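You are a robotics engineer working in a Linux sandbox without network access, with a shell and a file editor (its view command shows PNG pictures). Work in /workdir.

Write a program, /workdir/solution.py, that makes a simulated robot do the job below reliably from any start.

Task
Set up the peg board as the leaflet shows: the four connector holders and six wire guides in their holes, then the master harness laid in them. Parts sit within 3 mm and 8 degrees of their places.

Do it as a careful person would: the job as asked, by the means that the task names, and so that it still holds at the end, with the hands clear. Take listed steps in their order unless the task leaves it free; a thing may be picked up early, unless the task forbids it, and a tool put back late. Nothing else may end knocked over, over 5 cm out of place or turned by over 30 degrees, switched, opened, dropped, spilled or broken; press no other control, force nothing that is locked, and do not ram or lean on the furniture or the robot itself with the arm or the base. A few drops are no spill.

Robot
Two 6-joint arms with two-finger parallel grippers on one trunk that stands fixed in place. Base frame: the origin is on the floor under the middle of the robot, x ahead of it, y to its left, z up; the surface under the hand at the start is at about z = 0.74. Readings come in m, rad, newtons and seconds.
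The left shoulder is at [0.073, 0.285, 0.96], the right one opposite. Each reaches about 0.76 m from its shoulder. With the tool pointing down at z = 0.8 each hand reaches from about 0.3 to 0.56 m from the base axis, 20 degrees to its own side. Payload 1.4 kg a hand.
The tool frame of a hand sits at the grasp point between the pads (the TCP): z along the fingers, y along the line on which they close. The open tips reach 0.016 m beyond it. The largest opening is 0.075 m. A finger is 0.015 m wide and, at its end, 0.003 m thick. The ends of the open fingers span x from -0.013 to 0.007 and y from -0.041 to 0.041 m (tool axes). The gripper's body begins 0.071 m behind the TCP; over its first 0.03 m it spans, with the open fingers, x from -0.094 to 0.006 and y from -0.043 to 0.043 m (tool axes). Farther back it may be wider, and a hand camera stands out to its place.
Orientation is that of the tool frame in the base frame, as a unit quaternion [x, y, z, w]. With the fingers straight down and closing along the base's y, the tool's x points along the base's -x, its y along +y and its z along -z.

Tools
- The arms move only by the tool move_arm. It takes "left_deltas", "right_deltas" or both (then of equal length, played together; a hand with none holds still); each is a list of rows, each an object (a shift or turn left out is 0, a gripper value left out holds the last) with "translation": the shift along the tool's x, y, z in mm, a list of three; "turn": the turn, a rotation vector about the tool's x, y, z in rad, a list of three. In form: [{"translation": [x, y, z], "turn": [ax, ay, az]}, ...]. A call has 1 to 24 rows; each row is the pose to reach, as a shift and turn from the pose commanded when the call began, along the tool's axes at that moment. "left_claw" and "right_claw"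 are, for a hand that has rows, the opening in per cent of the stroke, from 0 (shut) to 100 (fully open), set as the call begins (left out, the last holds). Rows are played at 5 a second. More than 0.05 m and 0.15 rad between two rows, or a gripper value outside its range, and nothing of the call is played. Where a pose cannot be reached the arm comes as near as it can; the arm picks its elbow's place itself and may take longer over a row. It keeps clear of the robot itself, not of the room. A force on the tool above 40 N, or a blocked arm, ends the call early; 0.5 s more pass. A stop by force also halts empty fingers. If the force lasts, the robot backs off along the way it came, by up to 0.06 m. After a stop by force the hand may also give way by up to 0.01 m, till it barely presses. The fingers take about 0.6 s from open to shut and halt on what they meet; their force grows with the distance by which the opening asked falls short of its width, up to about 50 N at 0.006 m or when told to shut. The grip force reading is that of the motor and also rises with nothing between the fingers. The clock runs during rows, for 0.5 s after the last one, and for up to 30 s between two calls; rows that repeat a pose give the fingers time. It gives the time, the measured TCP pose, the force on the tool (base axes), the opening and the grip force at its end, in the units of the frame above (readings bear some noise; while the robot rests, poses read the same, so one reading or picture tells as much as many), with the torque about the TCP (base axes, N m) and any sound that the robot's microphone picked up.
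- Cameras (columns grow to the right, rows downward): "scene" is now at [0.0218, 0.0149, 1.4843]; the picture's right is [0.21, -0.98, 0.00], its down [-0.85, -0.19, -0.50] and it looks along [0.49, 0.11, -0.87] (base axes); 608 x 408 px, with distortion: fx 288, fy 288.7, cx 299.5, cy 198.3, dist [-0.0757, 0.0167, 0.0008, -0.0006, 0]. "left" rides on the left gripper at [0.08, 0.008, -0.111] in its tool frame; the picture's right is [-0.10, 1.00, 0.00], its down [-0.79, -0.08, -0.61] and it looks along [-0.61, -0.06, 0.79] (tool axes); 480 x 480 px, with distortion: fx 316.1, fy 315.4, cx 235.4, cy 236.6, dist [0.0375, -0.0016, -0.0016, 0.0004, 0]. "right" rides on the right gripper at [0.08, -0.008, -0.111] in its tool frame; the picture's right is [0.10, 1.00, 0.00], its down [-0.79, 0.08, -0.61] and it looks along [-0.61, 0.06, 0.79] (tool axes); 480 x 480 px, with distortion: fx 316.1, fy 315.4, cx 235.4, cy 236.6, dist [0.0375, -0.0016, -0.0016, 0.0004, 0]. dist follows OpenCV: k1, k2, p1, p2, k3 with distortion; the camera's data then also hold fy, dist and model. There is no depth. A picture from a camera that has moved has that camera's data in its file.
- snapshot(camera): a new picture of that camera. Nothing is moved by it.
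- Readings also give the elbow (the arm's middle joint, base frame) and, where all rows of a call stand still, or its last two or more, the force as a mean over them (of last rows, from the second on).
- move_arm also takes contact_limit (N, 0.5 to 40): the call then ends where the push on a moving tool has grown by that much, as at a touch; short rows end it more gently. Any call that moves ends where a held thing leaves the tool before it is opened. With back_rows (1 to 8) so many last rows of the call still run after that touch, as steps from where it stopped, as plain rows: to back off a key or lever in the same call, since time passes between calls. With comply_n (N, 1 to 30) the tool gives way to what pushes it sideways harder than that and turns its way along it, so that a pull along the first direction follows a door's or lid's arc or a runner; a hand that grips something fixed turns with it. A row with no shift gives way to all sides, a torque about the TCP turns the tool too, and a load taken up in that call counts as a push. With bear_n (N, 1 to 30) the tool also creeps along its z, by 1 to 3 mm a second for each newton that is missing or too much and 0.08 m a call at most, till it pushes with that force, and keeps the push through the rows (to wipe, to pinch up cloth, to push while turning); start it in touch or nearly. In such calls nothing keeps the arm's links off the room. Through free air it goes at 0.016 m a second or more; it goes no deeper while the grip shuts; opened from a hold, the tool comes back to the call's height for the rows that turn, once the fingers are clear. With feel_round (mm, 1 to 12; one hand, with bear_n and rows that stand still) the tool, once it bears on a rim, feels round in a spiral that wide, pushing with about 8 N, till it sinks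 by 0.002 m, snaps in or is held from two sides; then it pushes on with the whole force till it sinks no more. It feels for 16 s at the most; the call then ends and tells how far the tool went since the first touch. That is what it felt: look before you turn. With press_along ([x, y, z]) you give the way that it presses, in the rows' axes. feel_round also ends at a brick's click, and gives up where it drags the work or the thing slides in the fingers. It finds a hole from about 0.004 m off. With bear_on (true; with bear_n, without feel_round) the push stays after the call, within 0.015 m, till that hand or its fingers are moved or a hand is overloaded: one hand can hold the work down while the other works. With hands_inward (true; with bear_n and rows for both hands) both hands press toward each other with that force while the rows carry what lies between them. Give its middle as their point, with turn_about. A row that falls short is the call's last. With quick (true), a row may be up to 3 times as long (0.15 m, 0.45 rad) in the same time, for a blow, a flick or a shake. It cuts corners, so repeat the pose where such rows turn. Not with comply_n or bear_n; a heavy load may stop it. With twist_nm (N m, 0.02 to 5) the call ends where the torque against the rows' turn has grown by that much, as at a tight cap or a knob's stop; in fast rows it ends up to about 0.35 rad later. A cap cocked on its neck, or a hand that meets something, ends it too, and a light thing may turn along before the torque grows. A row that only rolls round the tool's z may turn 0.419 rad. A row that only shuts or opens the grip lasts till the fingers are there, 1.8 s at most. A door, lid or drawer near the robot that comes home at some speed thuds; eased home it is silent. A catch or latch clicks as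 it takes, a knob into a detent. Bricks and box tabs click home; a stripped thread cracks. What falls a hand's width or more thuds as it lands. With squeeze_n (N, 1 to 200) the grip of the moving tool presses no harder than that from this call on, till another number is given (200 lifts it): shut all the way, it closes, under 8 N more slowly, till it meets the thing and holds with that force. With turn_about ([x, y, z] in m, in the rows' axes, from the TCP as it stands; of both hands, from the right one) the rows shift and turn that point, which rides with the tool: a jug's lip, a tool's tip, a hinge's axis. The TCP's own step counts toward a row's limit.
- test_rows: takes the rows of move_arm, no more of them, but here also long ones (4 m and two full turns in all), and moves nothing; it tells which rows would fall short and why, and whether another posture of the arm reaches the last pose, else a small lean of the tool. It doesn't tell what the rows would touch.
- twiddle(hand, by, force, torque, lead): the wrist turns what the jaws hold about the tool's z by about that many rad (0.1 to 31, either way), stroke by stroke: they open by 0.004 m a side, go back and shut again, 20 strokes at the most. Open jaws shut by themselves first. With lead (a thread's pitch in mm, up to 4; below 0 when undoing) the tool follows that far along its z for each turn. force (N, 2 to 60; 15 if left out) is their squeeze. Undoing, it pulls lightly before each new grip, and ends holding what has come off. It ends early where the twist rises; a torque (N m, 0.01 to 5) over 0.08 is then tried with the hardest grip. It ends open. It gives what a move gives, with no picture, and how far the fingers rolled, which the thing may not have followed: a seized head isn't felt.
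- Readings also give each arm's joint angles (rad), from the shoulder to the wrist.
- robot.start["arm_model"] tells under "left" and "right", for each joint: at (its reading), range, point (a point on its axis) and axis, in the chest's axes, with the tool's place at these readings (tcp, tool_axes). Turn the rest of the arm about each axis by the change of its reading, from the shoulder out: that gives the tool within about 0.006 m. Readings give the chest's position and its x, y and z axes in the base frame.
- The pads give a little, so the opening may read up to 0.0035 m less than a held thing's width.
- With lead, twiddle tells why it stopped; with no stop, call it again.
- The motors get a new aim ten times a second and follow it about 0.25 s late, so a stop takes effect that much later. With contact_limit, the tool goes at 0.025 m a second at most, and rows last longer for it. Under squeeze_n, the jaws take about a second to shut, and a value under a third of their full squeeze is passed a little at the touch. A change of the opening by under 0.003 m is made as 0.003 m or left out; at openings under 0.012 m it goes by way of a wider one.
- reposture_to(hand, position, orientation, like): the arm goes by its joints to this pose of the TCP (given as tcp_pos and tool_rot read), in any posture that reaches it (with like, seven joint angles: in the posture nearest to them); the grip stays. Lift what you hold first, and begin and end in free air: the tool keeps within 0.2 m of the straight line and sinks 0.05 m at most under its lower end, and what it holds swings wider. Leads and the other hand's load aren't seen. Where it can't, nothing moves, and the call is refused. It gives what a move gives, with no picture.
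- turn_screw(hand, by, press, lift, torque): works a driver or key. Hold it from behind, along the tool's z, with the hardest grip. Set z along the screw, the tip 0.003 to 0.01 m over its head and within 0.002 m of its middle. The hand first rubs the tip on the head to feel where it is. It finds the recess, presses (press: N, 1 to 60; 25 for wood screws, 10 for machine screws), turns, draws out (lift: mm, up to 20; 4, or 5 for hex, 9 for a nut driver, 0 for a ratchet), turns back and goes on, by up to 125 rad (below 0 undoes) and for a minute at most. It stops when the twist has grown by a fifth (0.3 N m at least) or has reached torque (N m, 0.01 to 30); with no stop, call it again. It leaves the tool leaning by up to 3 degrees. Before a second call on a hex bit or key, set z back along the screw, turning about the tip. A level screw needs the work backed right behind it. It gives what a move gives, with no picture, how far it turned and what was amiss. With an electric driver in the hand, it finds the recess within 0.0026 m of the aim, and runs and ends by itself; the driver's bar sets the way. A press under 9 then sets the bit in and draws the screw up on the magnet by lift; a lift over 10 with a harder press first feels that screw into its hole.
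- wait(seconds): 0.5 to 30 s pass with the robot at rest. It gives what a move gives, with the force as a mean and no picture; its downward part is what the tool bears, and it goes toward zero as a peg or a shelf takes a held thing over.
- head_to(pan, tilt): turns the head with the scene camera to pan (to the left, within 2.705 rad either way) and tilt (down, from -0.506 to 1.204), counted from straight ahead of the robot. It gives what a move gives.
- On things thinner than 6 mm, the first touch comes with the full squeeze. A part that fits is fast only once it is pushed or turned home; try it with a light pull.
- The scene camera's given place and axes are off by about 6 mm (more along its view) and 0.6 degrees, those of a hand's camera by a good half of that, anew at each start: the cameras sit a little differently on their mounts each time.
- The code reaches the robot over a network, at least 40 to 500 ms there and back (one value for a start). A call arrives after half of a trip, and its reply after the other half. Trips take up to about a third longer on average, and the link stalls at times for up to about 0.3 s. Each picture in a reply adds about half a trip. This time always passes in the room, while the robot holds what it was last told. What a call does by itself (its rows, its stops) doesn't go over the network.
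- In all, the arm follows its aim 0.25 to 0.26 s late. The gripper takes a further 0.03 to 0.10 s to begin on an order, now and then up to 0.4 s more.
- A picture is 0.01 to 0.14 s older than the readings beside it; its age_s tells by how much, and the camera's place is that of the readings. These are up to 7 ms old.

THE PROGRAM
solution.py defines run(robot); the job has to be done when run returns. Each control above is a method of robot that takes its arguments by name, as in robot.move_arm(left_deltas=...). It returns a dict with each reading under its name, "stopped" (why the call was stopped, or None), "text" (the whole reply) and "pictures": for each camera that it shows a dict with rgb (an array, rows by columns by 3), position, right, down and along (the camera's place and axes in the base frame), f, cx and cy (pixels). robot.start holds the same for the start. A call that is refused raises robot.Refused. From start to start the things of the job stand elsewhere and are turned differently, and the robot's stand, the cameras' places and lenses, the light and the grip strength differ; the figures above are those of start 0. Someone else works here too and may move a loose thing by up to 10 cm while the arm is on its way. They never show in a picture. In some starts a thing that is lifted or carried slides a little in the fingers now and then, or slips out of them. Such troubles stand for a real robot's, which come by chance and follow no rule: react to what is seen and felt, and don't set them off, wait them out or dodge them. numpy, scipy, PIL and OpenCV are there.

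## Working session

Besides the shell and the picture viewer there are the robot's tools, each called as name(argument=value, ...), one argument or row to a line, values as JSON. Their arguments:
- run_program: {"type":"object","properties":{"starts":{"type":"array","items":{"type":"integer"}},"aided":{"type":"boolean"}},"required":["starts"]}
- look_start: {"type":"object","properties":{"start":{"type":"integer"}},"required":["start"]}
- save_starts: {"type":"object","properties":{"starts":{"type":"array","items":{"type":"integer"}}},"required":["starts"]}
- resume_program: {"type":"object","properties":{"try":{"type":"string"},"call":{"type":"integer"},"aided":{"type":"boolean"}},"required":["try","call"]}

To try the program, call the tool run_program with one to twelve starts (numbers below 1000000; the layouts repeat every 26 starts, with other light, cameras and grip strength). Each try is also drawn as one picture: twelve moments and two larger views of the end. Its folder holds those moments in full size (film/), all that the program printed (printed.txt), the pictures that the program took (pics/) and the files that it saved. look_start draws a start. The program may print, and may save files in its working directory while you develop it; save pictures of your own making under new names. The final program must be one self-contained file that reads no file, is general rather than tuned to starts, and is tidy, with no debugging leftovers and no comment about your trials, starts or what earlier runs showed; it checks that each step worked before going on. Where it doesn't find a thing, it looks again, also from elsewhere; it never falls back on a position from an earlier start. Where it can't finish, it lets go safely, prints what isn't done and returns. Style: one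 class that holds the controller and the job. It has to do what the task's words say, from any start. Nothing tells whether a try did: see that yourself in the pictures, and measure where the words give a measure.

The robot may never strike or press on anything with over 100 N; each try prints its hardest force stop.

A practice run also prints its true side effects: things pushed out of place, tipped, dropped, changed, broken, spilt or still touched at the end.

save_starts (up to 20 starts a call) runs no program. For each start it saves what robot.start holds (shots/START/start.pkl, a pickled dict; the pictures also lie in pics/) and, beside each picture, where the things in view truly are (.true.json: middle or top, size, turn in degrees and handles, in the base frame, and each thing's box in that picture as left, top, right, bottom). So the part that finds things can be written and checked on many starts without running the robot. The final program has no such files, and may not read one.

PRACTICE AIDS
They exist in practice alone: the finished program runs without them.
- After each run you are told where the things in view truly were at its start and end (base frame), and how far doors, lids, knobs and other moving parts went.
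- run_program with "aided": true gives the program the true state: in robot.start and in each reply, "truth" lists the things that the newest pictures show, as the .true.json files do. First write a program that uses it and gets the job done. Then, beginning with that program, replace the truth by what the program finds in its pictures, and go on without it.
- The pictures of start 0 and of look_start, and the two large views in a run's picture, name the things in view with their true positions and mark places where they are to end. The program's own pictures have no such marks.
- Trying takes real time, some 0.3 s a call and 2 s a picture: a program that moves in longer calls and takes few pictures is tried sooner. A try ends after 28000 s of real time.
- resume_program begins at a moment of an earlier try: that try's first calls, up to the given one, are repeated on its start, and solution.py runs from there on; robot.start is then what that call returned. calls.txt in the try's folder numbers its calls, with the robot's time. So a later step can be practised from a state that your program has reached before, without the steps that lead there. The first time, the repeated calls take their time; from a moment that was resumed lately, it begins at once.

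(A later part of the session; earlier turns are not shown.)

```bash
cd /workdir/dev; cat src/33_scene* src/36_job*
```

```text
    # ---------------------------------------------------------------- where things are

    def fixtures(self):
        """The blocks of the bench, the leaflet and the stand."""
        blocks = [block(corners, self.board) for corners in FURNITURE]
        return blocks + [block(corners, pose) for corners, pose in ((LEAFLET, self.leaflet), (STAND, self.stand)) if pose is not None]

    def obstacles(self, but=None):
        things = [thing for thing in self.things if thing is not but and thing["pose"] is not None]
        return self.fixtures() + [b for thing in things for b in blocks_of(thing["kind"], thing["pose"])]

    def screens(self, near=None, but=None):
        """The convex pieces that may hide something: board, leaflet and stand, and the parts near this place."""
        planes = [block_planes(*block(FURNITURE[1], self.board))]
        planes += [block_planes(*block(corners, pose)) for corners, pose in ((LEAFLET, self.leaflet), (STAND, self.stand)) if pose is not None]
        for part in self.parts if near is not None else ():
            if part is not but and part["pose"] is not None and np.linalg.norm(part["pose"][:3, 3] - near) < (0.3 if but is self.harness else 0.11):
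                planes += planes_of(SHAPES[part["kind"]], part["pose"])
        return planes

    def find_stand(self, view):
        """Finds the wooden stand as a rectangle of its colour."""
        cell = 0.004
        xs, ys = np.arange(-0.2, 0.5, cell), np.arange(-0.64, 0.64, cell)
        top = box(xs, ys, (-0.001,))
        wood = match(view, "wood", pixels_of(view, carry(self.board, top))).reshape(len(xs), -1).astype(np.float32)
        span, best = np.arange(-46, 47) * cell, (0.3, None)
        for yaw in np.radians(np.arange(0, 180, 1.5)):
            outside = (np.abs(box(span, span, (0.0,)) @ about(2, yaw))[:, :2] - STAND[-1, :2]).max(1).reshape(len(span), -1)
            kernel = np.clip(-outside / cell, -1, 1) * (np.abs(outside) < 0.016)
            score = cv2.filter2D(wood, -1, kernel / np.abs(kernel).sum(), borderType=cv2.BORDER_CONSTANT)
            if score.max() > best[0]:
                best = score.max(), self.board @ frame(top[score.argmax()] * [1, 1, 0], about(2, yaw))
        self.stand = best[1]

    def refine_stand(self, views):
        """Sets the stand's pose right by its holes as the hand cameras see them."""
        seen = [points_at_height(view, view["holes"], BOARD_Z - 0.001) for view in views if len(view["holes"])]
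        for gate in (0.014, 0.006, 0.004) if seen and self.stand is not None else ():
            points = np.vstack(seen)
            distance, nearest = cKDTree(carry(self.stand, STAND_HOLES)).query(points)
            if len(set(nearest[distance < gate])) >= 4:
                self.stand = level_fit(STAND_HOLES[nearest[distance < gate]], points[distance < gate])

    def find_leaflet(self, view):
        """Finds the leaflet by the border between its paper and the bench."""
        half = LEAFLET[-1, 1] - 0.008
        rim = [((y, 0.0), (0.0, 1.0)) for y in np.linspace(-0.19, 0.19, 14)]
        rim += [((side * half, z), (-side, 0.0)) for side in (1, -1) for z in np.linspace(0.02, 0.11, 5)]
        inner, outer = (np.array([[0.0, *(np.array(at) + depth * np.array(way))] for at, way in rim]) for depth in (0.006, -0.008))
        best, score = np.array([0.3, 0.0, 0.0]), 0.0
        for span, counts in (((0.19, 0.4, 0.6), (49, 41, 25)), ((0.012, 0.024, 0.06), (9, 17, 13))):
            trials = best + box(*(np.linspace(-s, s, n) for s, n in zip(span, counts)))
            poses = self.board @ frame(trials * [1, 1, 0], about(2, trials[:, 2])) @ LEAFLET_LEAN
            scores = sum(sign * match(view, "paper", pixels_of(view, carry(poses, points))).mean(1) for sign, points in ((1, inner), (-1, outer)))
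            best, score = trials[scores > scores.max() - 0.02].mean(0) if counts[0] < 10 else trials[scores.argmax()], scores.max()
        self.leaflet = self.board @ frame(best * [1, 1, 0], about(2, best[2])) @ LEAFLET_LEAN if score > 0.9 else None

    def mark_known(self, view, but=None):
        """Marks in a view, for each colour, where the parts and connectors that are already found lie."""
        for colour in (*COLOURS, "black"):
            canvas = np.zeros(view["rgb"].shape[:2], np.uint8)
            for part in self.parts:
                if part is not but and part["pose"] is not None and part["colour"] == colour:
                    paint(canvas, view, pieces_of(SHAPES[part["kind"]], part["pose"]), 255)
            if self.harness is not but and self.harness["pose"] is not None and colour in CONNECTORS:
                paint(canvas, view, pieces_of(CONNECTORS[colour], self.harness["pose"]), 255)
            view["maps"]["known " + colour] = canvas

    def spots(self, view, colour, height=BENCH_Z + 0.025, known=COLOURS):
        """Places on the bench where a view shows a patch of this colour that nothing explains, the largest first."""
        near = view["camera"] in HANDS
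        grow, blur = (13, 13) if near else (5, 3)
        mask = view["maps"][colour] > 182
        for name in known:
            mask &= cv2.dilate(view["maps"]["known " + name], np.ones((grow, grow), np.uint8)) == 0
        mask = cv2.morphologyEx(mask.astype(np.uint8), cv2.MORPH_OPEN, np.ones((4, 4) if near else (2, 2), np.uint8))
        if not len(rows):
            return []
        points = points_at_height(view, np.c_[columns, rows], height)
        local = carry(invert(self.board), points)
        mask[rows, columns] = (local[:, 0] > -0.192) & (local[:, 0] < 0.48) & (np.abs(local[:, 1]) < 0.62)
        density = cv2.GaussianBlur(mask.astype(np.float32), (0, 0), blur)
        peaks = (density > 0.17) & (density >= cv2.dilate(density, np.ones((2 * blur + 1,) * 2, np.uint8)))
        if not peaks.any():
            return []
        points = points_at_height(view, np.argwhere(peaks)[np.argsort(-density[peaks]), ::-1], height)
        tall = [block_planes(*b) for b in self.fixtures() if b[0][2, 3] + b[1][2] > BOARD_Z + 0.03]
        close = np.linalg.norm(points - view["pose"][:3, 3], axis=1) < (0.45 if near else 2)
        return list(points[close & ~crosses(tall, points, view["pose"][:3, 3])])

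    def find_harness(self, view):
        """Finds the harness, on the bench or on the board, by the pattern of its coloured connectors."""
        best = 2.2, None
        middles = {colour: shape["middle"] for colour, shape in CONNECTORS.items()}
        line = np.vstack([np.linspace(piece[:12].mean(0), piece[12:].mean(0), 10) for piece in CABLES["pieces"]])
        for height in (BENCH_Z, BOARD_Z + BODY):
            spots = {colour: self.spots(view, colour, height + 0.01, ()) for colour in CONNECTORS}
            for first, second in itertools.combinations(CONNECTORS, 2):
                for pair in itertools.product(spots[first], spots[second]):
                    pose = level_fit(np.array([middles[first], middles[second]]), np.array(pair))
                    gaps = {c: np.linalg.norm(np.array(spots[c]) - carry(pose, [middles[c]]), axis=1) for c in CONNECTORS if spots[c]}
                    found = [c for c in gaps if gaps[c].min() < 0.018]
                    if len(found) >= 2:
                        pose = level_fit(np.array([middles[c] for c in found]), np.array([spots[c][gaps[c].argmin()] for c in found]))
                        pose[2, 3] = height
                        cable = match(view, "black", pixels_of(view, carry(pose, line))).mean()
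                        score = sum(np.exp(-(gaps[c].min() / 0.02) ** 2) for c in found) + cable
                        best = max(best, (score, pose), key=lambda entry: entry[0])
        return best[1]

    def survey(self, spots, wanted=3.0, hands=HANDS):
        """Takes pictures of these places from several directions with the hand cameras."""
        spots, views = np.array(spots), []
        probes = (spots[:, None] + box((-0.02, 0.02), (-0.02, 0.02), (0.0,))).reshape(-1, 3)
        azimuth, elevation, distance = box(np.radians(np.arange(0, 360, 30) + self.random.uniform(0, 30)), np.radians([32, 52, 74]), (0.19, 0.26)).T
        need, had = np.full(len(spots), wanted), np.zeros((1, len(spots), 3))
        screens = self.screens()
        for hand in hands:
            if need.max() < 0.7:
                break
            self.use(hand)
            postures, tools = self.vantages(hand, self.viewpoint(hand, spots[:, None], distance, azimuth, elevation))
            seen = np.reshape([self.would_see(hand, tool, probes, screens) for tool in tools], (-1, len(spots), 4)).all(2)
            sight = (tools @ self.mount[hand])[:, None, :3, 3] - spots
            worth, chosen = seen * np.clip((0.36 - np.linalg.norm(sight, axis=2)) / 0.12, 0, 1), []
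            while len(postures):
                closest = np.arccos(np.clip((unit(sight)[:, None] * had).sum(3).max(1), -1, 1))
                gains = np.minimum(worth * np.minimum(closest / 0.7, 1), need)
                best = gains.sum(1).argmax()
                if gains[best].sum() < 0.4:
                    break
                need, had = need - gains[best], np.vstack([had, [unit(sight[best]) * (gains[best, :, None] > 0.3)]])
                chosen.append(postures[best])
            views += self.tour(hand, chosen)
        return views

    def views_of(self, place, views):
        """The nearest of these views that show this place."""
        probes = place + box((-0.012, 0.012), (-0.012, 0.012), (0.005,))
        ranked = sorted((np.linalg.norm(view["pose"][:3, 3] - place), k) for k, view in enumerate(views)
                        if in_sight(view, probes, self.screens(), 12).sum() >= 3)
        return [views[k] for distance, k in ranked[:6] if distance < 0.4]

    def identify(self, part, spot, views):
        """Finds this part near a spot; gives its pose, the share of its outline that fits, and its lead over other sides."""
        kind, colour, views = part["kind"], part["colour"], self.views_of(spot, views)
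        attitudes, screens = ATTITUDES[kind], self.screens()
        for view in views:
            self.mark_known(view, part)
        if len(views) < 2:
            return None, 0.0, 0.0
        poses, scores = match_silhouettes(kind, colour, np.vstack([attitudes[:24:2], attitudes[24::7]]), spot, 11, views, screens)
        if scores.max() < 25 * len(views):
            return None, 0.0, 0.0
        centre = middle(kind, poses[scores.argmax()])
        poses, scores = match_silhouettes(kind, colour, attitudes, centre, 5, views, screens)
        screens, fits = self.screens(centre, part), []
        while len(fits) < 5 or len(fits) < 14 and max(fit[1] for fit in fits) < 0.72:
            start = poses[scores.argmax() if fits else scores[:len(YAWS)].argmax()]
            scores[poses[:, :3, 2] @ start[:3, 2] > 0.9] = -1e7
            fits.append(fit_outline([(SHAPES[kind], colour)], start, views, screens, frame(centre), FREE_SPREAD, (9, 7, 5, 3, 2)))
        best = None, 0.0, 0.0
        for pose, _, _ in sorted(fits, key=lambda fit: -fit[1] - 0.1 * (tilt(fit[0]) < 0.15))[:5]:
            best = max(best, self.fit_sides(part, pose, views), key=lambda fit: fit[1])
            if best[1] > 0.76:
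                break
        return best

    def fit_sides(self, part, pose, views):
        """Tries a part's pose in each quarter turn about its peg; gives the best pose, its share and its lead."""
        kind, shape, rated = part["kind"], SHAPES[part["kind"]], []
        centre, upright = middle(kind, pose), tilt(pose) < 0.1
        screens, spread = self.screens(centre, part), FREE_SPREAD * np.r_[[1e-5 if upright else 1.0] * 2, np.ones(4)]
        pose = (levelled(kind, pose) if upright else pose) @ frame(shape["middle"])
        for quarter in range(4 if kind == "holder" else 2):
            start = pose @ frame(rotation=about(2, quarter * np.pi / 2)) @ frame(-shape["middle"])
            fitted, share, turned = fit_outline([(shape, part["colour"])], start, views, screens, frame(centre), spread, (5, 3, 2, 2))
            rated.append((share + crease_contrast(shape, fitted, turned, screens), share, fitted))
        rated.sort(key=lambda entry: -entry[0])
        return rated[0][2], rated[0][1], rated[0][0] - rated[1][0]

    def refit(self, thing, start, views, axes, spread, reaches=(7, 5, 3, 2, 2)):
        """Fits a thing's outline to these views, beginning at start; gives its pose and the share that fits."""
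        if thing is self.harness:
            local = carry(invert(self.board), start[None, :3, 3])[0]
            items = [(CABLES, "black")] if np.abs(local[:2]).max() < 0.1 else []
            items += [(shape, colour) for colour, shape in CONNECTORS.items() if not items or local[2] > 0.035]
        else:
            items = [(SHAPES[thing["kind"]], thing["colour"])]
        for view in views:
            self.mark_known(view, thing)
        return fit_outline(items, start, views, self.screens(start[:3, 3], thing), axes, np.array(spread), reaches)[:2]

    def note(self, thing, pose):
        """Notes a thing's pose, or that it is unknown, and whether that is one of its places on the leaflet."""
        thing.update(pose=pose, seat=None)
        for seat, goal in self.goals(thing).items() if pose is not None else ():
            for like in likenesses(thing["kind"], goal):
                step = step_between(like, pose)
                if np.linalg.norm(step[3:]) < 0.0026 and np.linalg.norm(step[:3]) < (0.025 if thing is self.harness else 0.11):
                    thing.update(pose=pose if thing is self.harness else like, seat=seat)

    def find_parts(self, scene):
        """Finds the parts whose poses are unknown, by their colours in the scene and then from close by."""
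        views, sweep = [], carry(self.board, box(np.arange(-0.15, 0.32, 0.11), np.arange(-0.55, 0.56, 0.11), (0.0,)))
        for least_share, least_lead in ((0.68, 0.1), (0.6, 0.06), (0.5, 0.03), (0.45, 0.0)):
            missing = [part for part in self.parts if part["pose"] is None]
            spots = [spot for colour in COLOURS if any(part["colour"] == colour for part in missing)
                     for spot in self.leads(colour, [scene] + views)]
            if missing and least_lead == 0.03:
                views += self.survey(sweep, 0.8)
            if spots:
                views += self.survey(spots)
                self.refine_stand(views)
            for part in missing:
                for spot in self.leads(part["colour"], [scene] + views):
                    pose, share, lead = self.identify(part, spot, views)
                    if share >= least_share and lead >= least_lead and self.apart(part, pose):
                        self.note(part, pose)
                        break

    def leads(self, colour, views):
        """Distinct places where these views show this colour unexplained, those of the first view first."""
        places = []
        for view in views:
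            self.mark_known(view)
            for spot in self.spots(view, colour):
                if all(np.linalg.norm(spot - place) > 0.025 for place in places):
                    places.append(spot)
        return places[:8 if colour == "orange" else 4]

    def apart(self, part, pose):
        """Whether a part at this pose would keep out of the other parts."""
        points = carry(pose, FILLINGS[part["kind"]] + SHAPES[part["kind"]]["middle"])
        return all(inside(SHAPES[other["kind"]], carry(invert(other["pose"]), points)).mean() < 0.1
                   for other in self.parts if other is not part and other["pose"] is not None)

    def measure_harness(self, start):
        """Finds the harness's exact pose, near start, with the hand cameras."""
        spots = carry(start, [shape["middle"] for shape in CONNECTORS.values()])
        on_board = np.abs(carry(invert(self.board), start[None, :3, 3])[0, :2]).max() < 0.1
        views = self.survey((spots + start[:3, 3]) / 2 if on_board else spots, 1.5, HANDS[::-1])
        fits = [self.refit(self.harness, shifted(start, rise * EZ), views, frame(start[:3, 3]), (0.1, 0.1, 0.1, 0.01, 0.01, 0.01),
                           (16, 12, 9, 7, 5, 3, 2, 2)) for rise in (0.0, 0.015, 0.03)] if views else []
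        pose, share = max(fits, key=lambda fit: fit[1], default=(None, 0.0))
        self.note(self.harness, pose if share > 0.4 else None)

    def take_stock(self):
        """Looks over the bench with the arms out of the way, and finds anew whatever is not where it was."""
        for hand in HANDS:
            self.park(hand)
        scene, stand = self.look("scene"), self.stand
        self.find_stand(scene)
        if stand is not None and self.stand is not None and np.abs(carry(stand, STAND).mean(0) - self.stand[:3, 3])[:2].max() < 0.004:
            self.stand = stand
        self.find_leaflet(scene)
        for part in self.parts:
            if part["pose"] is not None and coverage(SHAPES[part["kind"]], part["colour"], part["pose"], [scene], self.screens()) < -0.2:
                self.note(part, None)
        if self.harness["seat"] is None:
            self.harness["pose"] = self.find_harness(scene)
            self.harness["rough"] = True
        self.find_parts(scene)
        self.stale = False

    # ---------------------------------------------------------------- the job

    def prepare(self):
        """Folds the arms aside, finds the board, and calibrates both arms on it."""
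        for hand in HANDS:
            self.take_command(hand)
            self.follow(hand, self.joint_path(hand, [self.joints(hand), PARKED]), rest=2)
        self.find_board()
        scene = self.look("scene")
        self.find_stand(scene)
        self.find_leaflet(scene)
        for hand in HANDS[::-1]:
            self.use(hand)

    def measure(self, thing):
        """Finds the exact pose of a thing that is roughly known."""
        start, thing["rough"] = thing["pose"], False
        if thing is self.harness:
            self.measure_harness(start)
        else:
            spot = middle(thing["kind"], start)
            pose, share, lead = self.identify(thing, spot, self.survey([spot]))
            self.note(thing, pose if share > 0.6 and lead > 0.05 else None)
        self.stale = thing["pose"] is None

    def inspect(self):
        """Looks from close by whether each part sits in its hole, the right way round."""
        views = self.survey([middle(part["kind"], part["pose"]) for part in self.parts], 2.0)
        for part in self.parts:
            near = self.views_of(middle(part["kind"], part["pose"]), views)
            for view in near:
                self.mark_known(view, part)
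            if len(near) >= 2:
                pose, share, lead = self.fit_sides(part, part["pose"], near)
                if share < 0.4 or lead > 0.06:
                    self.note(part, pose if share >= 0.4 else None)
        self.inspected, self.stale = True, any(part["pose"] is None for part in self.parts)

    def cheapest(self, things, goals, depths):
        """The first move, as thing, hand, grasp and target, of the cheapest plan for any of these things; or None."""
        best = np.inf, None
        for most in depths:
            for thing in things:
                cost, move = self.plan(thing, goals(thing), most)
                if move and cost + 0.5 * len(thing["failed"]) < best[0]:
                    best = cost + 0.5 * len(thing["failed"]), (thing, *move)
            if best[0] < 3.5 * most:
                break
        return best[1]

    def next_move(self):
        """The next move in the leaflet's order: holders, guides, harness. A part that is in the way is put aside first."""
        pending = [thing for thing in self.things if thing["seat"] is None]
        if len(pending) > 1:
            pending = [thing for thing in pending if thing is not self.harness]
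        ready = [thing for thing in pending if thing["pose"] is not None and thing["moves"] < 10]
        for kind in dict.fromkeys(thing["kind"] for thing in pending):
            due = [thing for thing in ready if thing["kind"] == kind]
            others = [thing for thing in ready if thing["kind"] != kind and lowest(thing["kind"], thing["pose"]) < BENCH_Z + 0.004
                      and any(np.linalg.norm(thing["pose"][:3, 3] - blocked["pose"][:3, 3]) < 0.1 for blocked in due)]
            for effort in EFFORTS:
                self.least_room, self.skew_count = effort
                move = (self.cheapest(due, lambda thing: list(self.goals(thing).values()), (1, 3))
                        or self.cheapest(others, self.spare_holes, (1, 2)))
                if move:
                    return move
        raise RuntimeError("no way was found for " + self.describe(pending))

    @staticmethod
    def describe(things):
        return ", ".join("the %s %s" % (thing["colour"], thing["kind"]) for thing in things)

    def advance(self):
        """Does the next step of the job."""
        seated = all(part["seat"] is not None for part in self.parts)
        rough = [thing for thing in (self.things if seated else self.parts) if thing["rough"] and thing["pose"] is not None]
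        if len(self.calibrated) < len(HANDS):
            self.prepare()
        elif self.held:
            self.put()
        elif self.stale:
            self.take_stock()
        elif seated and not self.inspected and self.harness["moves"] == 0:
            self.inspect()
        elif rough:
            self.measure(rough[0])
        else:
            self.take(*self.next_move())

    def get_clear(self):
        """After a setback, lifts the hands into free air."""
        for hand in HANDS if self.board is not None else ():
            if self.held and self.held["hand"] == hand and self.width(hand) < 0.002:
                self.held = None
            try:
                self.withdraw(hand)
            except RuntimeError:
                continue

    def let_go(self):
        """Sets down what is still held, right below the hand, and parks the arms."""
        if self.held:
            hand = self.held["hand"]
            tool, blocks = self.tool(hand), self.obstacles()
            points = np.vstack([gripper_spheres(self.width(hand))[0], self.load()])
            drops = np.arange(0.0, 0.3, 0.002)
            free = clearance(carry(shifted(tool, -drops[:, None] * EZ), points), 0.0, blocks) > 0
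            self.glide(hand, shifted(tool, -drops[free.argmin()] * EZ), pace=0.005)
            self.set_opening(hand, self.width(hand) + 2 * FINGER_GAPS[0])
            self.held = None
            self.withdraw(hand)
        for hand in HANDS if self.board is not None else ():
            self.park(hand)

    def run(self):
        setbacks = 0
        while setbacks < 20 and any(thing["seat"] is None for thing in self.things):
            try:
                self.advance()
            except (RuntimeError, ValueError, self.robot.Refused) as trouble:
                print("Setback:", trouble)
                setbacks, self.stale = setbacks + 1, True
                self.get_clear()
        try:
            self.let_go()
        except (RuntimeError, self.robot.Refused) as trouble:
            print("The arms are not parked:", trouble)
        undone = [thing for thing in self.things if thing["seat"] is None]
        print("Not in place: " + self.describe(undone) if undone else "The peg board is set up and the harness is laid in.")


def run(robot):
    PegBoardJob(robot).run()
```

```bash
cd /workdir/dev; cat spy.py ed.py sm.sh st.py tp.py build.py lint.py
```

```text
import pickle, time, os, traceback, builtins
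np.set_printoptions(precision=4, suppress=True, linewidth=200)
class Tape:
    def __init__(s,robot):
        s.r=robot; s.start=robot.start; s.Refused=robot.Refused; s.f=open('tape.pkl','wb'); pickle.dump(dict(robot.start),s.f); s.n=0; os.makedirs('v',exist_ok=True)
    def __getattr__(s,name):
        def f(**kw):
            try: r=getattr(s.r,name)(**kw)
            except s.Refused as e:
                pickle.dump((name,kw,str(e)),s.f); s.f.flush(); raise
            d=dict(r); d['pictures']={}
            for c,p in (r.get('pictures') or {}).items():
                s.n+=1; cv2.imwrite('v/%04d.png'%s.n,np.ascontiguousarray(p['rgb'][:,:,::-1])); d['pictures'][c]=dict(p,rgb=s.n)
            pickle.dump((name,kw,d),s.f); s.f.flush(); return r
        return f
def mm(x): return np.round(np.asarray(x)*1000,1).tolist()
class Spy(PegBoardJob):
    def __init__(s, robot, log='log.txt'):
        super().__init__(robot); s.f=open(log,'w'); s.nv=0; s.nc=0; s.truth=[]; s.moves=[]; s.last=None
    def log(s,*a): builtins.print('[%d %.0f]'%(s.nc,s.state['clock']),*a,file=s.f,flush=True)
    def W(s):
        bc=s.board[:3,3]; return s.board@frame(-np.array([round((bc[0]+0.02)/0.05)*0.05-0.02,round((bc[1]-0.025)/0.05)*0.05+0.025,0.761]))
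    def name(s,t): return t['colour']+str(next(i for i,x in enumerate(s.things) if x is t))
    def at(s,T):
        L=invert(s.board)@T; return '(%.0f,%.0f,%.0f t%.0f y%.0f)'%(*L[:3,3]*1000,np.degrees(tilt(L)),np.degrees(np.arctan2(L[1,0],L[0,0])))
    def true(s,t,pose):
        c=[x for x in s.truth if t['kind'] in x['name']]
        if pose is None or not c: return ''
        T=invert(s.W())@pose; m=middle(t['kind'],T); x=min(c,key=lambda x:np.linalg.norm(x['centre']-m))
        return 'TRUE err %s tilt %.0f/%d yaw %.0f/%.0f'%(mm(m-x['centre']),np.degrees(tilt(T)),x['tilt'],np.degrees(np.arctan2(T[1,0],T[0,0])),x['yaw'])
    def call(s,control,**kw):
        s.nc+=1
        r=super().call(control,**kw)
        if r.get('truth'): s.truth=r['truth']
        if r.get('stopped') or 'reach' in r['text']: s.log('STOP',control,r.get('stopped'),[l for l in r['text'].split('\n') if 'reach' in l])
        return r
    def look(s,camera):
        v=super().look(camera); s.nv+=1; v['id']=s.nv; s.last=v
        d={k:x for k,x in v.items() if k not in('rgb','maps')}; d.update(truth=s.truth,board=s.board,call=s.nc,white=np.median(s.whites[camera] or [np.full(3,200.)],0),stand=s.stand,leaflet=s.leaflet)
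        d['things']=[dict(p) for p in s.things]; d['held']=s.held and (next(i for i,x in enumerate(s.things) if x is s.held['thing']),s.held['in hand']); d['model tool']=s.tool(camera) if camera in HANDS else None
        pickle.dump(d,open(getattr(s.robot,'__dict__').get('dir','')+'v/%04d.pkl'%s.nv,'wb')); return v
    def survey(s,spots,*a):
        n=s.nv; r=super().survey(spots,*a); s.log('survey',len(spots),'spots, views',n+1,'-',s.nv,'cpu %.0f'%time.process_time()); return r
    def use(s,h):
        new=h not in s.calibrated; super().use(h)
        if new: s.log('calibrated',h,len(s.fixes[h]),'tips',h in s.fingertips)
    def identify(s,p,spot,views):
        r=super().identify(p,spot,views); s.log(' identify',s.name(p),mm(spot-s.board[:3,3])[:2],'share %.2f lead %.2f'%r[1:],r[0] is not None and s.at(r[0]),s.true(p,r[0])); return r
    def note(s,t,pose):
        super().note(t,pose)
        if t['moves'] or pose is None or t is s.harness: s.log(' note',s.name(t),pose is not None and s.at(pose),'seat',t['seat'],s.true(t,pose))
    def take_stock(s): s.log('STOCK'); super().take_stock(); s.log('stock done; missing',[s.name(t) for t in s.things if t['pose'] is None],s.stand is not None,s.leaflet is not None)
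    def inspect(s): s.log('INSPECT'); super().inspect()
    def refit(s,t,start,views,*a,**k):
        r=super().refit(t,start,views,*a,**k); s.fit=r; s.fits=getattr(s,'fits',[])+[round(float(r[1]),2)]; return r
    def confirm(s,h,t,d):
        p0=t['pose']; s.fits=[]
        try: return super().confirm(h,t,d)
        finally: e=step_between(p0,s.fit[0]); s.log('  confirm v%d'%s.nv,int(s.last['fixed']),s.fits,'moved',mm(s.fit[0][:3,3]-p0[:3,3]),'%.1f deg'%np.degrees(np.linalg.norm(e[:3])),s.true(t,s.fit[0]))
    def check_hold(s,h):
        g0=s.held['in hand']; t=s.held['thing']; s.fits=[]; g=super().check_hold(h); e=step_between(np.eye(4),s.held['in hand']@invert(g0))
        s.log('  hold v%d'%s.nv,int(s.last['fixed']),'w%.1f'%(1000*s.width(h)),s.fits[0],len(s.fits)>1 and max(s.fits[1:]),'chg',mm(e[3:]),np.round(np.degrees(e[:3]),1).tolist(),s.true(t,s.tool(h)@g)); return g
    def take(s,t,h,g,target):
        G=GRASPS[t['kind']]; s.log('TAKE',s.name(t),s.at(t['pose']),h,'g%d w%.0f'%(g,G['width'][g]*1000),'lean %.0f>%.0f'%tuple(180-np.degrees(tilt(T@G['pose'][g])) for T in(t['pose'],target)),'to',s.at(target),'cpu %.0f'%time.process_time())
        super().take(t,h,g,target)
    def glide(s,h,*goals,**k):
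        e=super().glide(h,*goals,**k); s.trace=getattr(s,'trace',[])+[mm(goals[-1][:3,:3]@e[3:])]; return e
    def set_opening(s,h,o):
        super().set_opening(h,o)
        if o==0: s.log('  grip w%.1f'%(1000*s.width(h)),'glides',s.trace[-4:])
    def land(s,h,tip,mouth):
        n=s.nc; super().land(h,tip,mouth); s.log('  land',s.nc-n-1,'steps',mm(carry(s.tool(h),tip)[0]-mouth)); s.trace=[]
    def relax(s,h): s.log('  pushed',s.trace[-4:],s.state[h+'_contact_force']); super().relax(h)
    def insert(s,h,t): s.log(' insert',s.at(t)); super().insert(h,t)
    def lay(s,h,t): s.log(' lay',s.at(t)); super().lay(h,t)
    def advance(s):
        try: super().advance()
        except Exception as e: s.log('TROUBLE',repr(e) if type(e) is RuntimeError else traceback.format_exc()); raise
def run(robot):
    s=Spy(Tape(robot))
    try: s.run()
    except Exception: s.log('CRASH',traceback.format_exc())
    s.log('END cpu %.0f'%time.process_time(),[t['seat'] for t in s.things])
import glob
def sub(old,new,n=1):
    hits=[(p,open(p).read()) for p in sorted(glob.glob('/workdir/dev/src/*.py'))]; hits=[(p,s) for p,s in hits if old in s]
    assert sum(s.count(old) for p,s in hits)==n,(old,[(p,s.count(old)) for p,s in hits])
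    for p,s in hits: open(p,'w').write(s.replace(old,new))
def method(name,new):
    import re
    for p in sorted(glob.glob('/workdir/dev/src/*.py')):
        s=open(p).read(); m=re.search(r'^( *)def %s\('%name,s,re.M)
        if m:
            ind=m.group(1); e=re.search(r'\n\n+(?= {0,%d}\S)'%len(ind),s[m.end():]); end=m.end()+e.start()+1 if e else len(s)
            open(p,'w').write(s[:m.start()]+new.strip('\n')+'\n'+s[end:]); return
    raise KeyError(name)
#!/bin/bash
# summary of a run
for d in /workdir/runs/$1*; do echo "== $(basename $d): takes $(grep -c TAKE $d/log.txt) lands $(grep -c ' land ' $d/log.txt) inserts $(grep -c ' insert ' $d/log.txt) $(tail -1 $d/log.txt | cut -c1-90)"; grep -E "TROUBLE|STOP|CRASH" $d/log.txt | cut -c1-150 | uniq -c -f2 | head -8; done
from dv import *
import sys
def state(run,n=None):
    fs=sorted(glob.glob(f'/workdir/runs/{run}/v/*.pkl')); v=pickle.load(open(fs[-1 if n is None else n-1],'rb'))
    class R: start={}
    j=PegBoardJob(R); j.board=v['board']; j.stand=v['stand']; j.leaflet=v['leaflet']
    for a,b in zip(j.things,v['things']): a.update(b)
    if 'errors' in v: j.errors=v['errors']
    return j,v
def at(j,T):
    L=invert(j.board)@T; return '(%.0f,%.0f,%.0f t%.0f y%.0f)'%(*L[:3,3]*1000,np.degrees(tilt(L)),np.degrees(np.arctan2(L[1,0],L[0,0])))
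from st import *
def tape(run):
    f=open(f'/workdir/runs/{run}/tape.pkl','rb'); out=[('start',{},pickle.load(f))]
    while True:
        try: out.append(pickle.load(f))
        except EOFError: return out
import glob, sys
parts=[open(f).read() for f in sorted(glob.glob('/workdir/dev/src/*.py'))]
core=''.join(parts)
open('/workdir/dev/core.py','w').write(core)
if len(sys.argv)>1:
    extra=''.join(open('/workdir/dev/'+f).read() for f in sys.argv[1:])
    open('/workdir/solution.py','w').write(core+'\n'+extra)
else:
    open('/workdir/solution.py','w').write(core)
import ast,sys,builtins,symtable
src=open(sys.argv[1] if len(sys.argv)>1 else 'core.py').read(); tree=ast.parse(src)
top=symtable.symtable(src,'x','exec'); defined={s.get_name() for s in top.get_symbols() if s.is_assigned() or s.is_imported() or s.is_namespace()}
used=set()
def walk(t):
    for s in t.get_symbols():
        if s.is_global() and s.is_referenced():
            used.add(s.get_name())
            if s.get_name() not in defined and not hasattr(builtins,s.get_name()): print('undefined',s.get_name(),'in',t.get_name())
        if t.get_type()=='function' and s.is_local() and s.get_name() in defined: print('shadow',s.get_name(),'in',t.get_name())
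        if t.get_type()=='function' and s.is_local() and not s.is_referenced() and s.get_name() not in('_','self','.0') and not any(s.get_name() in [x.get_name() for x in c.get_symbols()] or c.get_children() for c in t.get_children()): print('unused local',s.get_name(),'in',t.get_name())
    for c in t.get_children(): walk(c)
walk(top); used|={s.get_name() for s in top.get_symbols() if s.is_referenced()}
print('unused globals',sorted(defined-used))
st=set();ld=set()
for n in ast.walk(tree):
    if isinstance(n,ast.Attribute) and isinstance(n.value,ast.Name) and n.value.id=='self': (st if isinstance(n.ctx,ast.Store) else ld).add(n.attr)
    if isinstance(n,ast.ClassDef): st|={f.name for f in n.body if isinstance(f,ast.FunctionDef)}
print('undefined attrs',ld-st,'unused attrs',st-ld)
print('long lines',sum(len(l)>140 for l in src.split('\n')),max(map(len,src.split('\n'))))
```

```bash
cd /workdir/runs; ls | tail -30; grep -h " identify" 018_*/log.txt | awk '{print}' | python3 -c "
import sys,re
import numpy as np
rows=[]
for l in sys.stdin:
    m=re.search(r'identify (\w+?)\d+ .* share ([\d.]+) lead ([\d.]+) (\S.*?) TRUE err \[(.*?)\] tilt (\d+)/(\d+)',l)
    if m: rows.append((float(m[2]),float(m[3]),m[1],np.linalg.norm([float(x) for x in m[5].split(',')]),int(m[6]),int(m[7])))
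rows.sort()
for r in rows: print('%.2f %.2f %s %.1f %d/%d'%r,end=' | ')
"; df -h /workdir | tail -1
```

```text
013_start9
014_start0
014_start1
014_start2
014_start3
014_start4
014_start5
015_start5
016_start10
016_start11
016_start3
016_start5
016_start6
016_start7
016_start8
016_start9
017_start0
017_start5
018_start1
018_start10
018_start11
018_start12
018_start2
018_start3
018_start4
018_start5
018_start6
018_start7
018_start8
018_start9
0.29 0.03 green 17.7 62/90 | 0.30 0.05 green 18.6 121/90 | 0.31 0.01 green 5.9 116/90 | 0.32 0.04 green 13.6 70/90 | 0.32 0.05 green 16.7 81/90 | 0.35 0.01 green 18.1 102/90 | 0.39 0.01 green 14.1 61/90 | 0.41 0.03 green 5.9 117/90 | 0.41 0.04 green 5.7 117/90 | 0.41 0.08 green 5.9 115/90 | 0.53 0.21 green 0.3 89/90 | 0.63 0.24 green 0.3 90/90 | 0.68 0.22 green 0.2 90/90 | 0.68 0.33 green 0.5 46/46 | 0.68 0.98 orange 1.8 0/0 | 0.70 0.20 green 1.5 46/46 | 0.70 0.28 red 8.7 0/0 | 0.73 0.17 green 0.5 0/0 | 0.73 0.26 green 0.2 90/90 | 0.74 0.91 orange 0.5 0/0 | 0.75 1.08 orange 2.2 0/0 | 0.77 0.25 green 1.0 0/0 | 0.78 0.20 green 0.7 48/48 | 0.79 0.83 orange 1.0 90/90 | 0.80 0.15 blue 0.5 48/48 | 0.80 0.32 green 0.7 90/90 | 0.81 0.40 blue 0.4 48/48 | 0.81 1.01 orange 0.6 0/0 | 0.82 0.26 blue 0.7 40/40 | 0.82 0.31 blue 0.6 90/90 | 0.83 0.25 green 0.3 0/0 | 0.83 0.26 green 0.3 48/48 | 0.83 0.35 green 0.4 49/48 | 0.83 1.02 orange 0.4 0/0 | 0.84 0.20 yellow 3.6 0/0 | 0.84 0.37 blue 0.5 48/48 | 0.84 0.81 orange 1.2 90/90 | 0.84 1.03 orange 2.3 0/0 | 0.84 1.07 orange 0.9 0/0 | 0.85 0.23 green 0.4 90/90 | 0.85 1.17 orange 0.6 0/0 | 0.85 1.29 orange 0.3 0/0 | 0.86 0.27 green 0.6 45/45 | 0.86 0.30 blue 0.3 41/40 | 0.87 0.34 blue 0.4 46/46 | 0.87 0.81 orange 1.2 90/90 | 0.87 1.00 orange 0.1 0/0 | 0.88 0.24 green 0.4 49/48 | 0.88 0.35 red 0.7 46/46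 | 0.88 0.92 orange 0.3 53/53 | 0.88 1.07 orange 0.5 0/0 | 0.88 1.10 orange 2.6 0/0 | 0.88 1.11 orange 0.5 0/0 | 0.89 0.23 yellow 0.9 46/46 | 0.89 0.26 blue 0.6 48/48 | 0.89 0.26 green 0.4 0/0 | 0.89 1.10 orange 0.5 0/0 | 0.89 1.11 orange 0.2 0/0 | 0.89 1.12 orange 0.5 0/0 | 0.90 0.23 yellow 0.7 90/90 | 0.90 0.29 blue 0.5 47/46 | 0.90 0.33 red 0.6 40/40 | 0.90 0.93 orange 0.3 0/0 | 0.90 0.93 orange 1.6 90/90 | 0.90 1.04 orange 0.6 0/0 | 0.90 1.34 orange 0.8 0/0 | 0.91 0.19 blue 0.8 89/90 | 0.91 0.23 yellow 0.5 90/90 | 0.91 0.24 red 0.7 90/90 | 0.91 0.27 yellow 0.1 0/0 | 0.91 0.28 yellow 0.7 0/0 | 0.91 0.29 blue 0.4 46/46 | 0.91 0.29 blue 0.9 90/90 | 0.91 0.31 yellow 0.6 40/40 | 0.91 1.04 orange 0.7 0/0 | 0.91 1.15 orange 0.7 0/0 | 0.91 1.23 orange 1.3 0/0 | 0.91 1.25 orange 0.5 0/0 | 0.92 0.23 blue 0.2 90/90 | 0.92 0.25 yellow 2.1 46/46 | 0.92 0.27 blue 1.2 0/0 | 0.92 0.28 green 0.8 0/0 | 0.92 0.29 blue 0.7 0/0 | 0.92 0.30 red 0.5 46/46 | 0.92 0.32 yellow 1.7 0/0 | 0.92 0.76 orange 0.5 90/90 | 0.92 0.85 orange 0.2 64/64 | 0.92 1.02 orange 1.1 0/0 | 0.92 1.11 orange 0.6 0/0 | 0.92 1.13 orange 0.6 0/0 | 0.92 1.18 orange 0.5 0/0 | 0.92 1.18 orange 1.0 0/0 | 0.93 0.22 yellow 0.4 46/46 | 0.93 0.28 green 0.7 0/0 | 0.93 0.30 red 0.4 40/40 | 0.93 0.30 red 0.7 0/0 | 0.93 0.30 red 1.3 0/0 | 0.93 0.30 red 2.0 0/0 | 0.93 0.31 yellow 0.5 46/46 | 0.93 0.32 blue 1.6 90/90 | 0.93 0.34 red 0.3 0/0 | 0.93 0.74 orange 0.4 90/90 | 0.93 0.87 orange 0.7 90/90 | 0.93 0.88 orange 0.2 68/68 | 0.93 0.99 orange 0.6 0/0 | 0.93 1.09 orange 0.7 0/0 | 0.93 1.10 orange 0.1 0/0 | 0.93 1.11 orange 0.2 0/0 | 0.93 1.14 orange 0.4 0/0 | 0.93 1.20 orange 0.3 0/0 | 0.93 1.23 orange 0.6 0/0 | 0.93 1.24 orange 0.2 0/0 | 0.93 1.27 orange 0.2 0/0 | 0.93 1.28 orange 0.9 0/0 | 0.94 0.24 red 1.4 0/0 | 0.94 0.25 red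 0.6 0/0 | 0.94 0.29 red 0.6 0/0 | 0.94 0.29 red 1.0 0/0 | 0.94 0.31 blue 0.2 0/0 | 0.94 0.31 red 2.3 0/0 | 0.94 0.31 yellow 0.4 0/0 | 0.94 0.33 blue 0.5 46/46 | 0.94 1.02 orange 0.7 0/0 | 0.94 1.12 orange 0.3 0/0 | 0.94 1.15 orange 0.6 0/0 | 0.94 1.17 orange 0.3 0/0 | 0.94 1.17 orange 2.0 0/0 | 0.94 1.23 orange 0.7 0/0 | 0.94 1.25 orange 1.8 0/0 | 0.94 1.26 orange 1.0 0/0 | 0.94 1.27 orange 1.0 0/0 | 0.94 1.27 orange 1.8 0/0 | 0.95 0.30 red 1.0 0/0 | 0.95 0.31 red 1.3 0/0 | 0.95 0.34 red 1.7 0/0 | 0.95 0.36 yellow 0.5 46/46 | 0.95 1.03 orange 0.3 0/0 | 0.95 1.07 orange 0.7 0/0 | 0.95 1.09 orange 0.3 0/0 | 0.95 1.10 orange 0.5 0/0 | 0.95 1.18 orange 0.5 0/0 | 0.95 1.18 orange 0.6 0/0 | 0.95 1.18 orange 0.9 0/0 | 0.95 1.18 orange 1.0 0/0 | 0.95 1.19 orange 1.1 0/0 | 0.95 1.23 orange 0.5 0/0 | 0.95 1.24 orange 1.1 0/0 | 0.96 0.29 blue 0.9 0/0 | 0.96 0.30 red 0.7 90/90 | 0.96 0.38 yellow 0.8 0/0 | 0.96 0.98 orange 0.7 90/90 | 0.96 1.14 orange 0.7 0/0 | 0.96 1.20 orange 1.1 0/0 | 0.96 1.22 orange 0.9 0/0 | 0.96 1.24 orange 0.4 0/0 | 0.97 0.30 yellow 0.8 0/0 | 0.97 1.04 orange 1.9 0/0 | /dev/vda        252G  5.3G   76G   7% /
```

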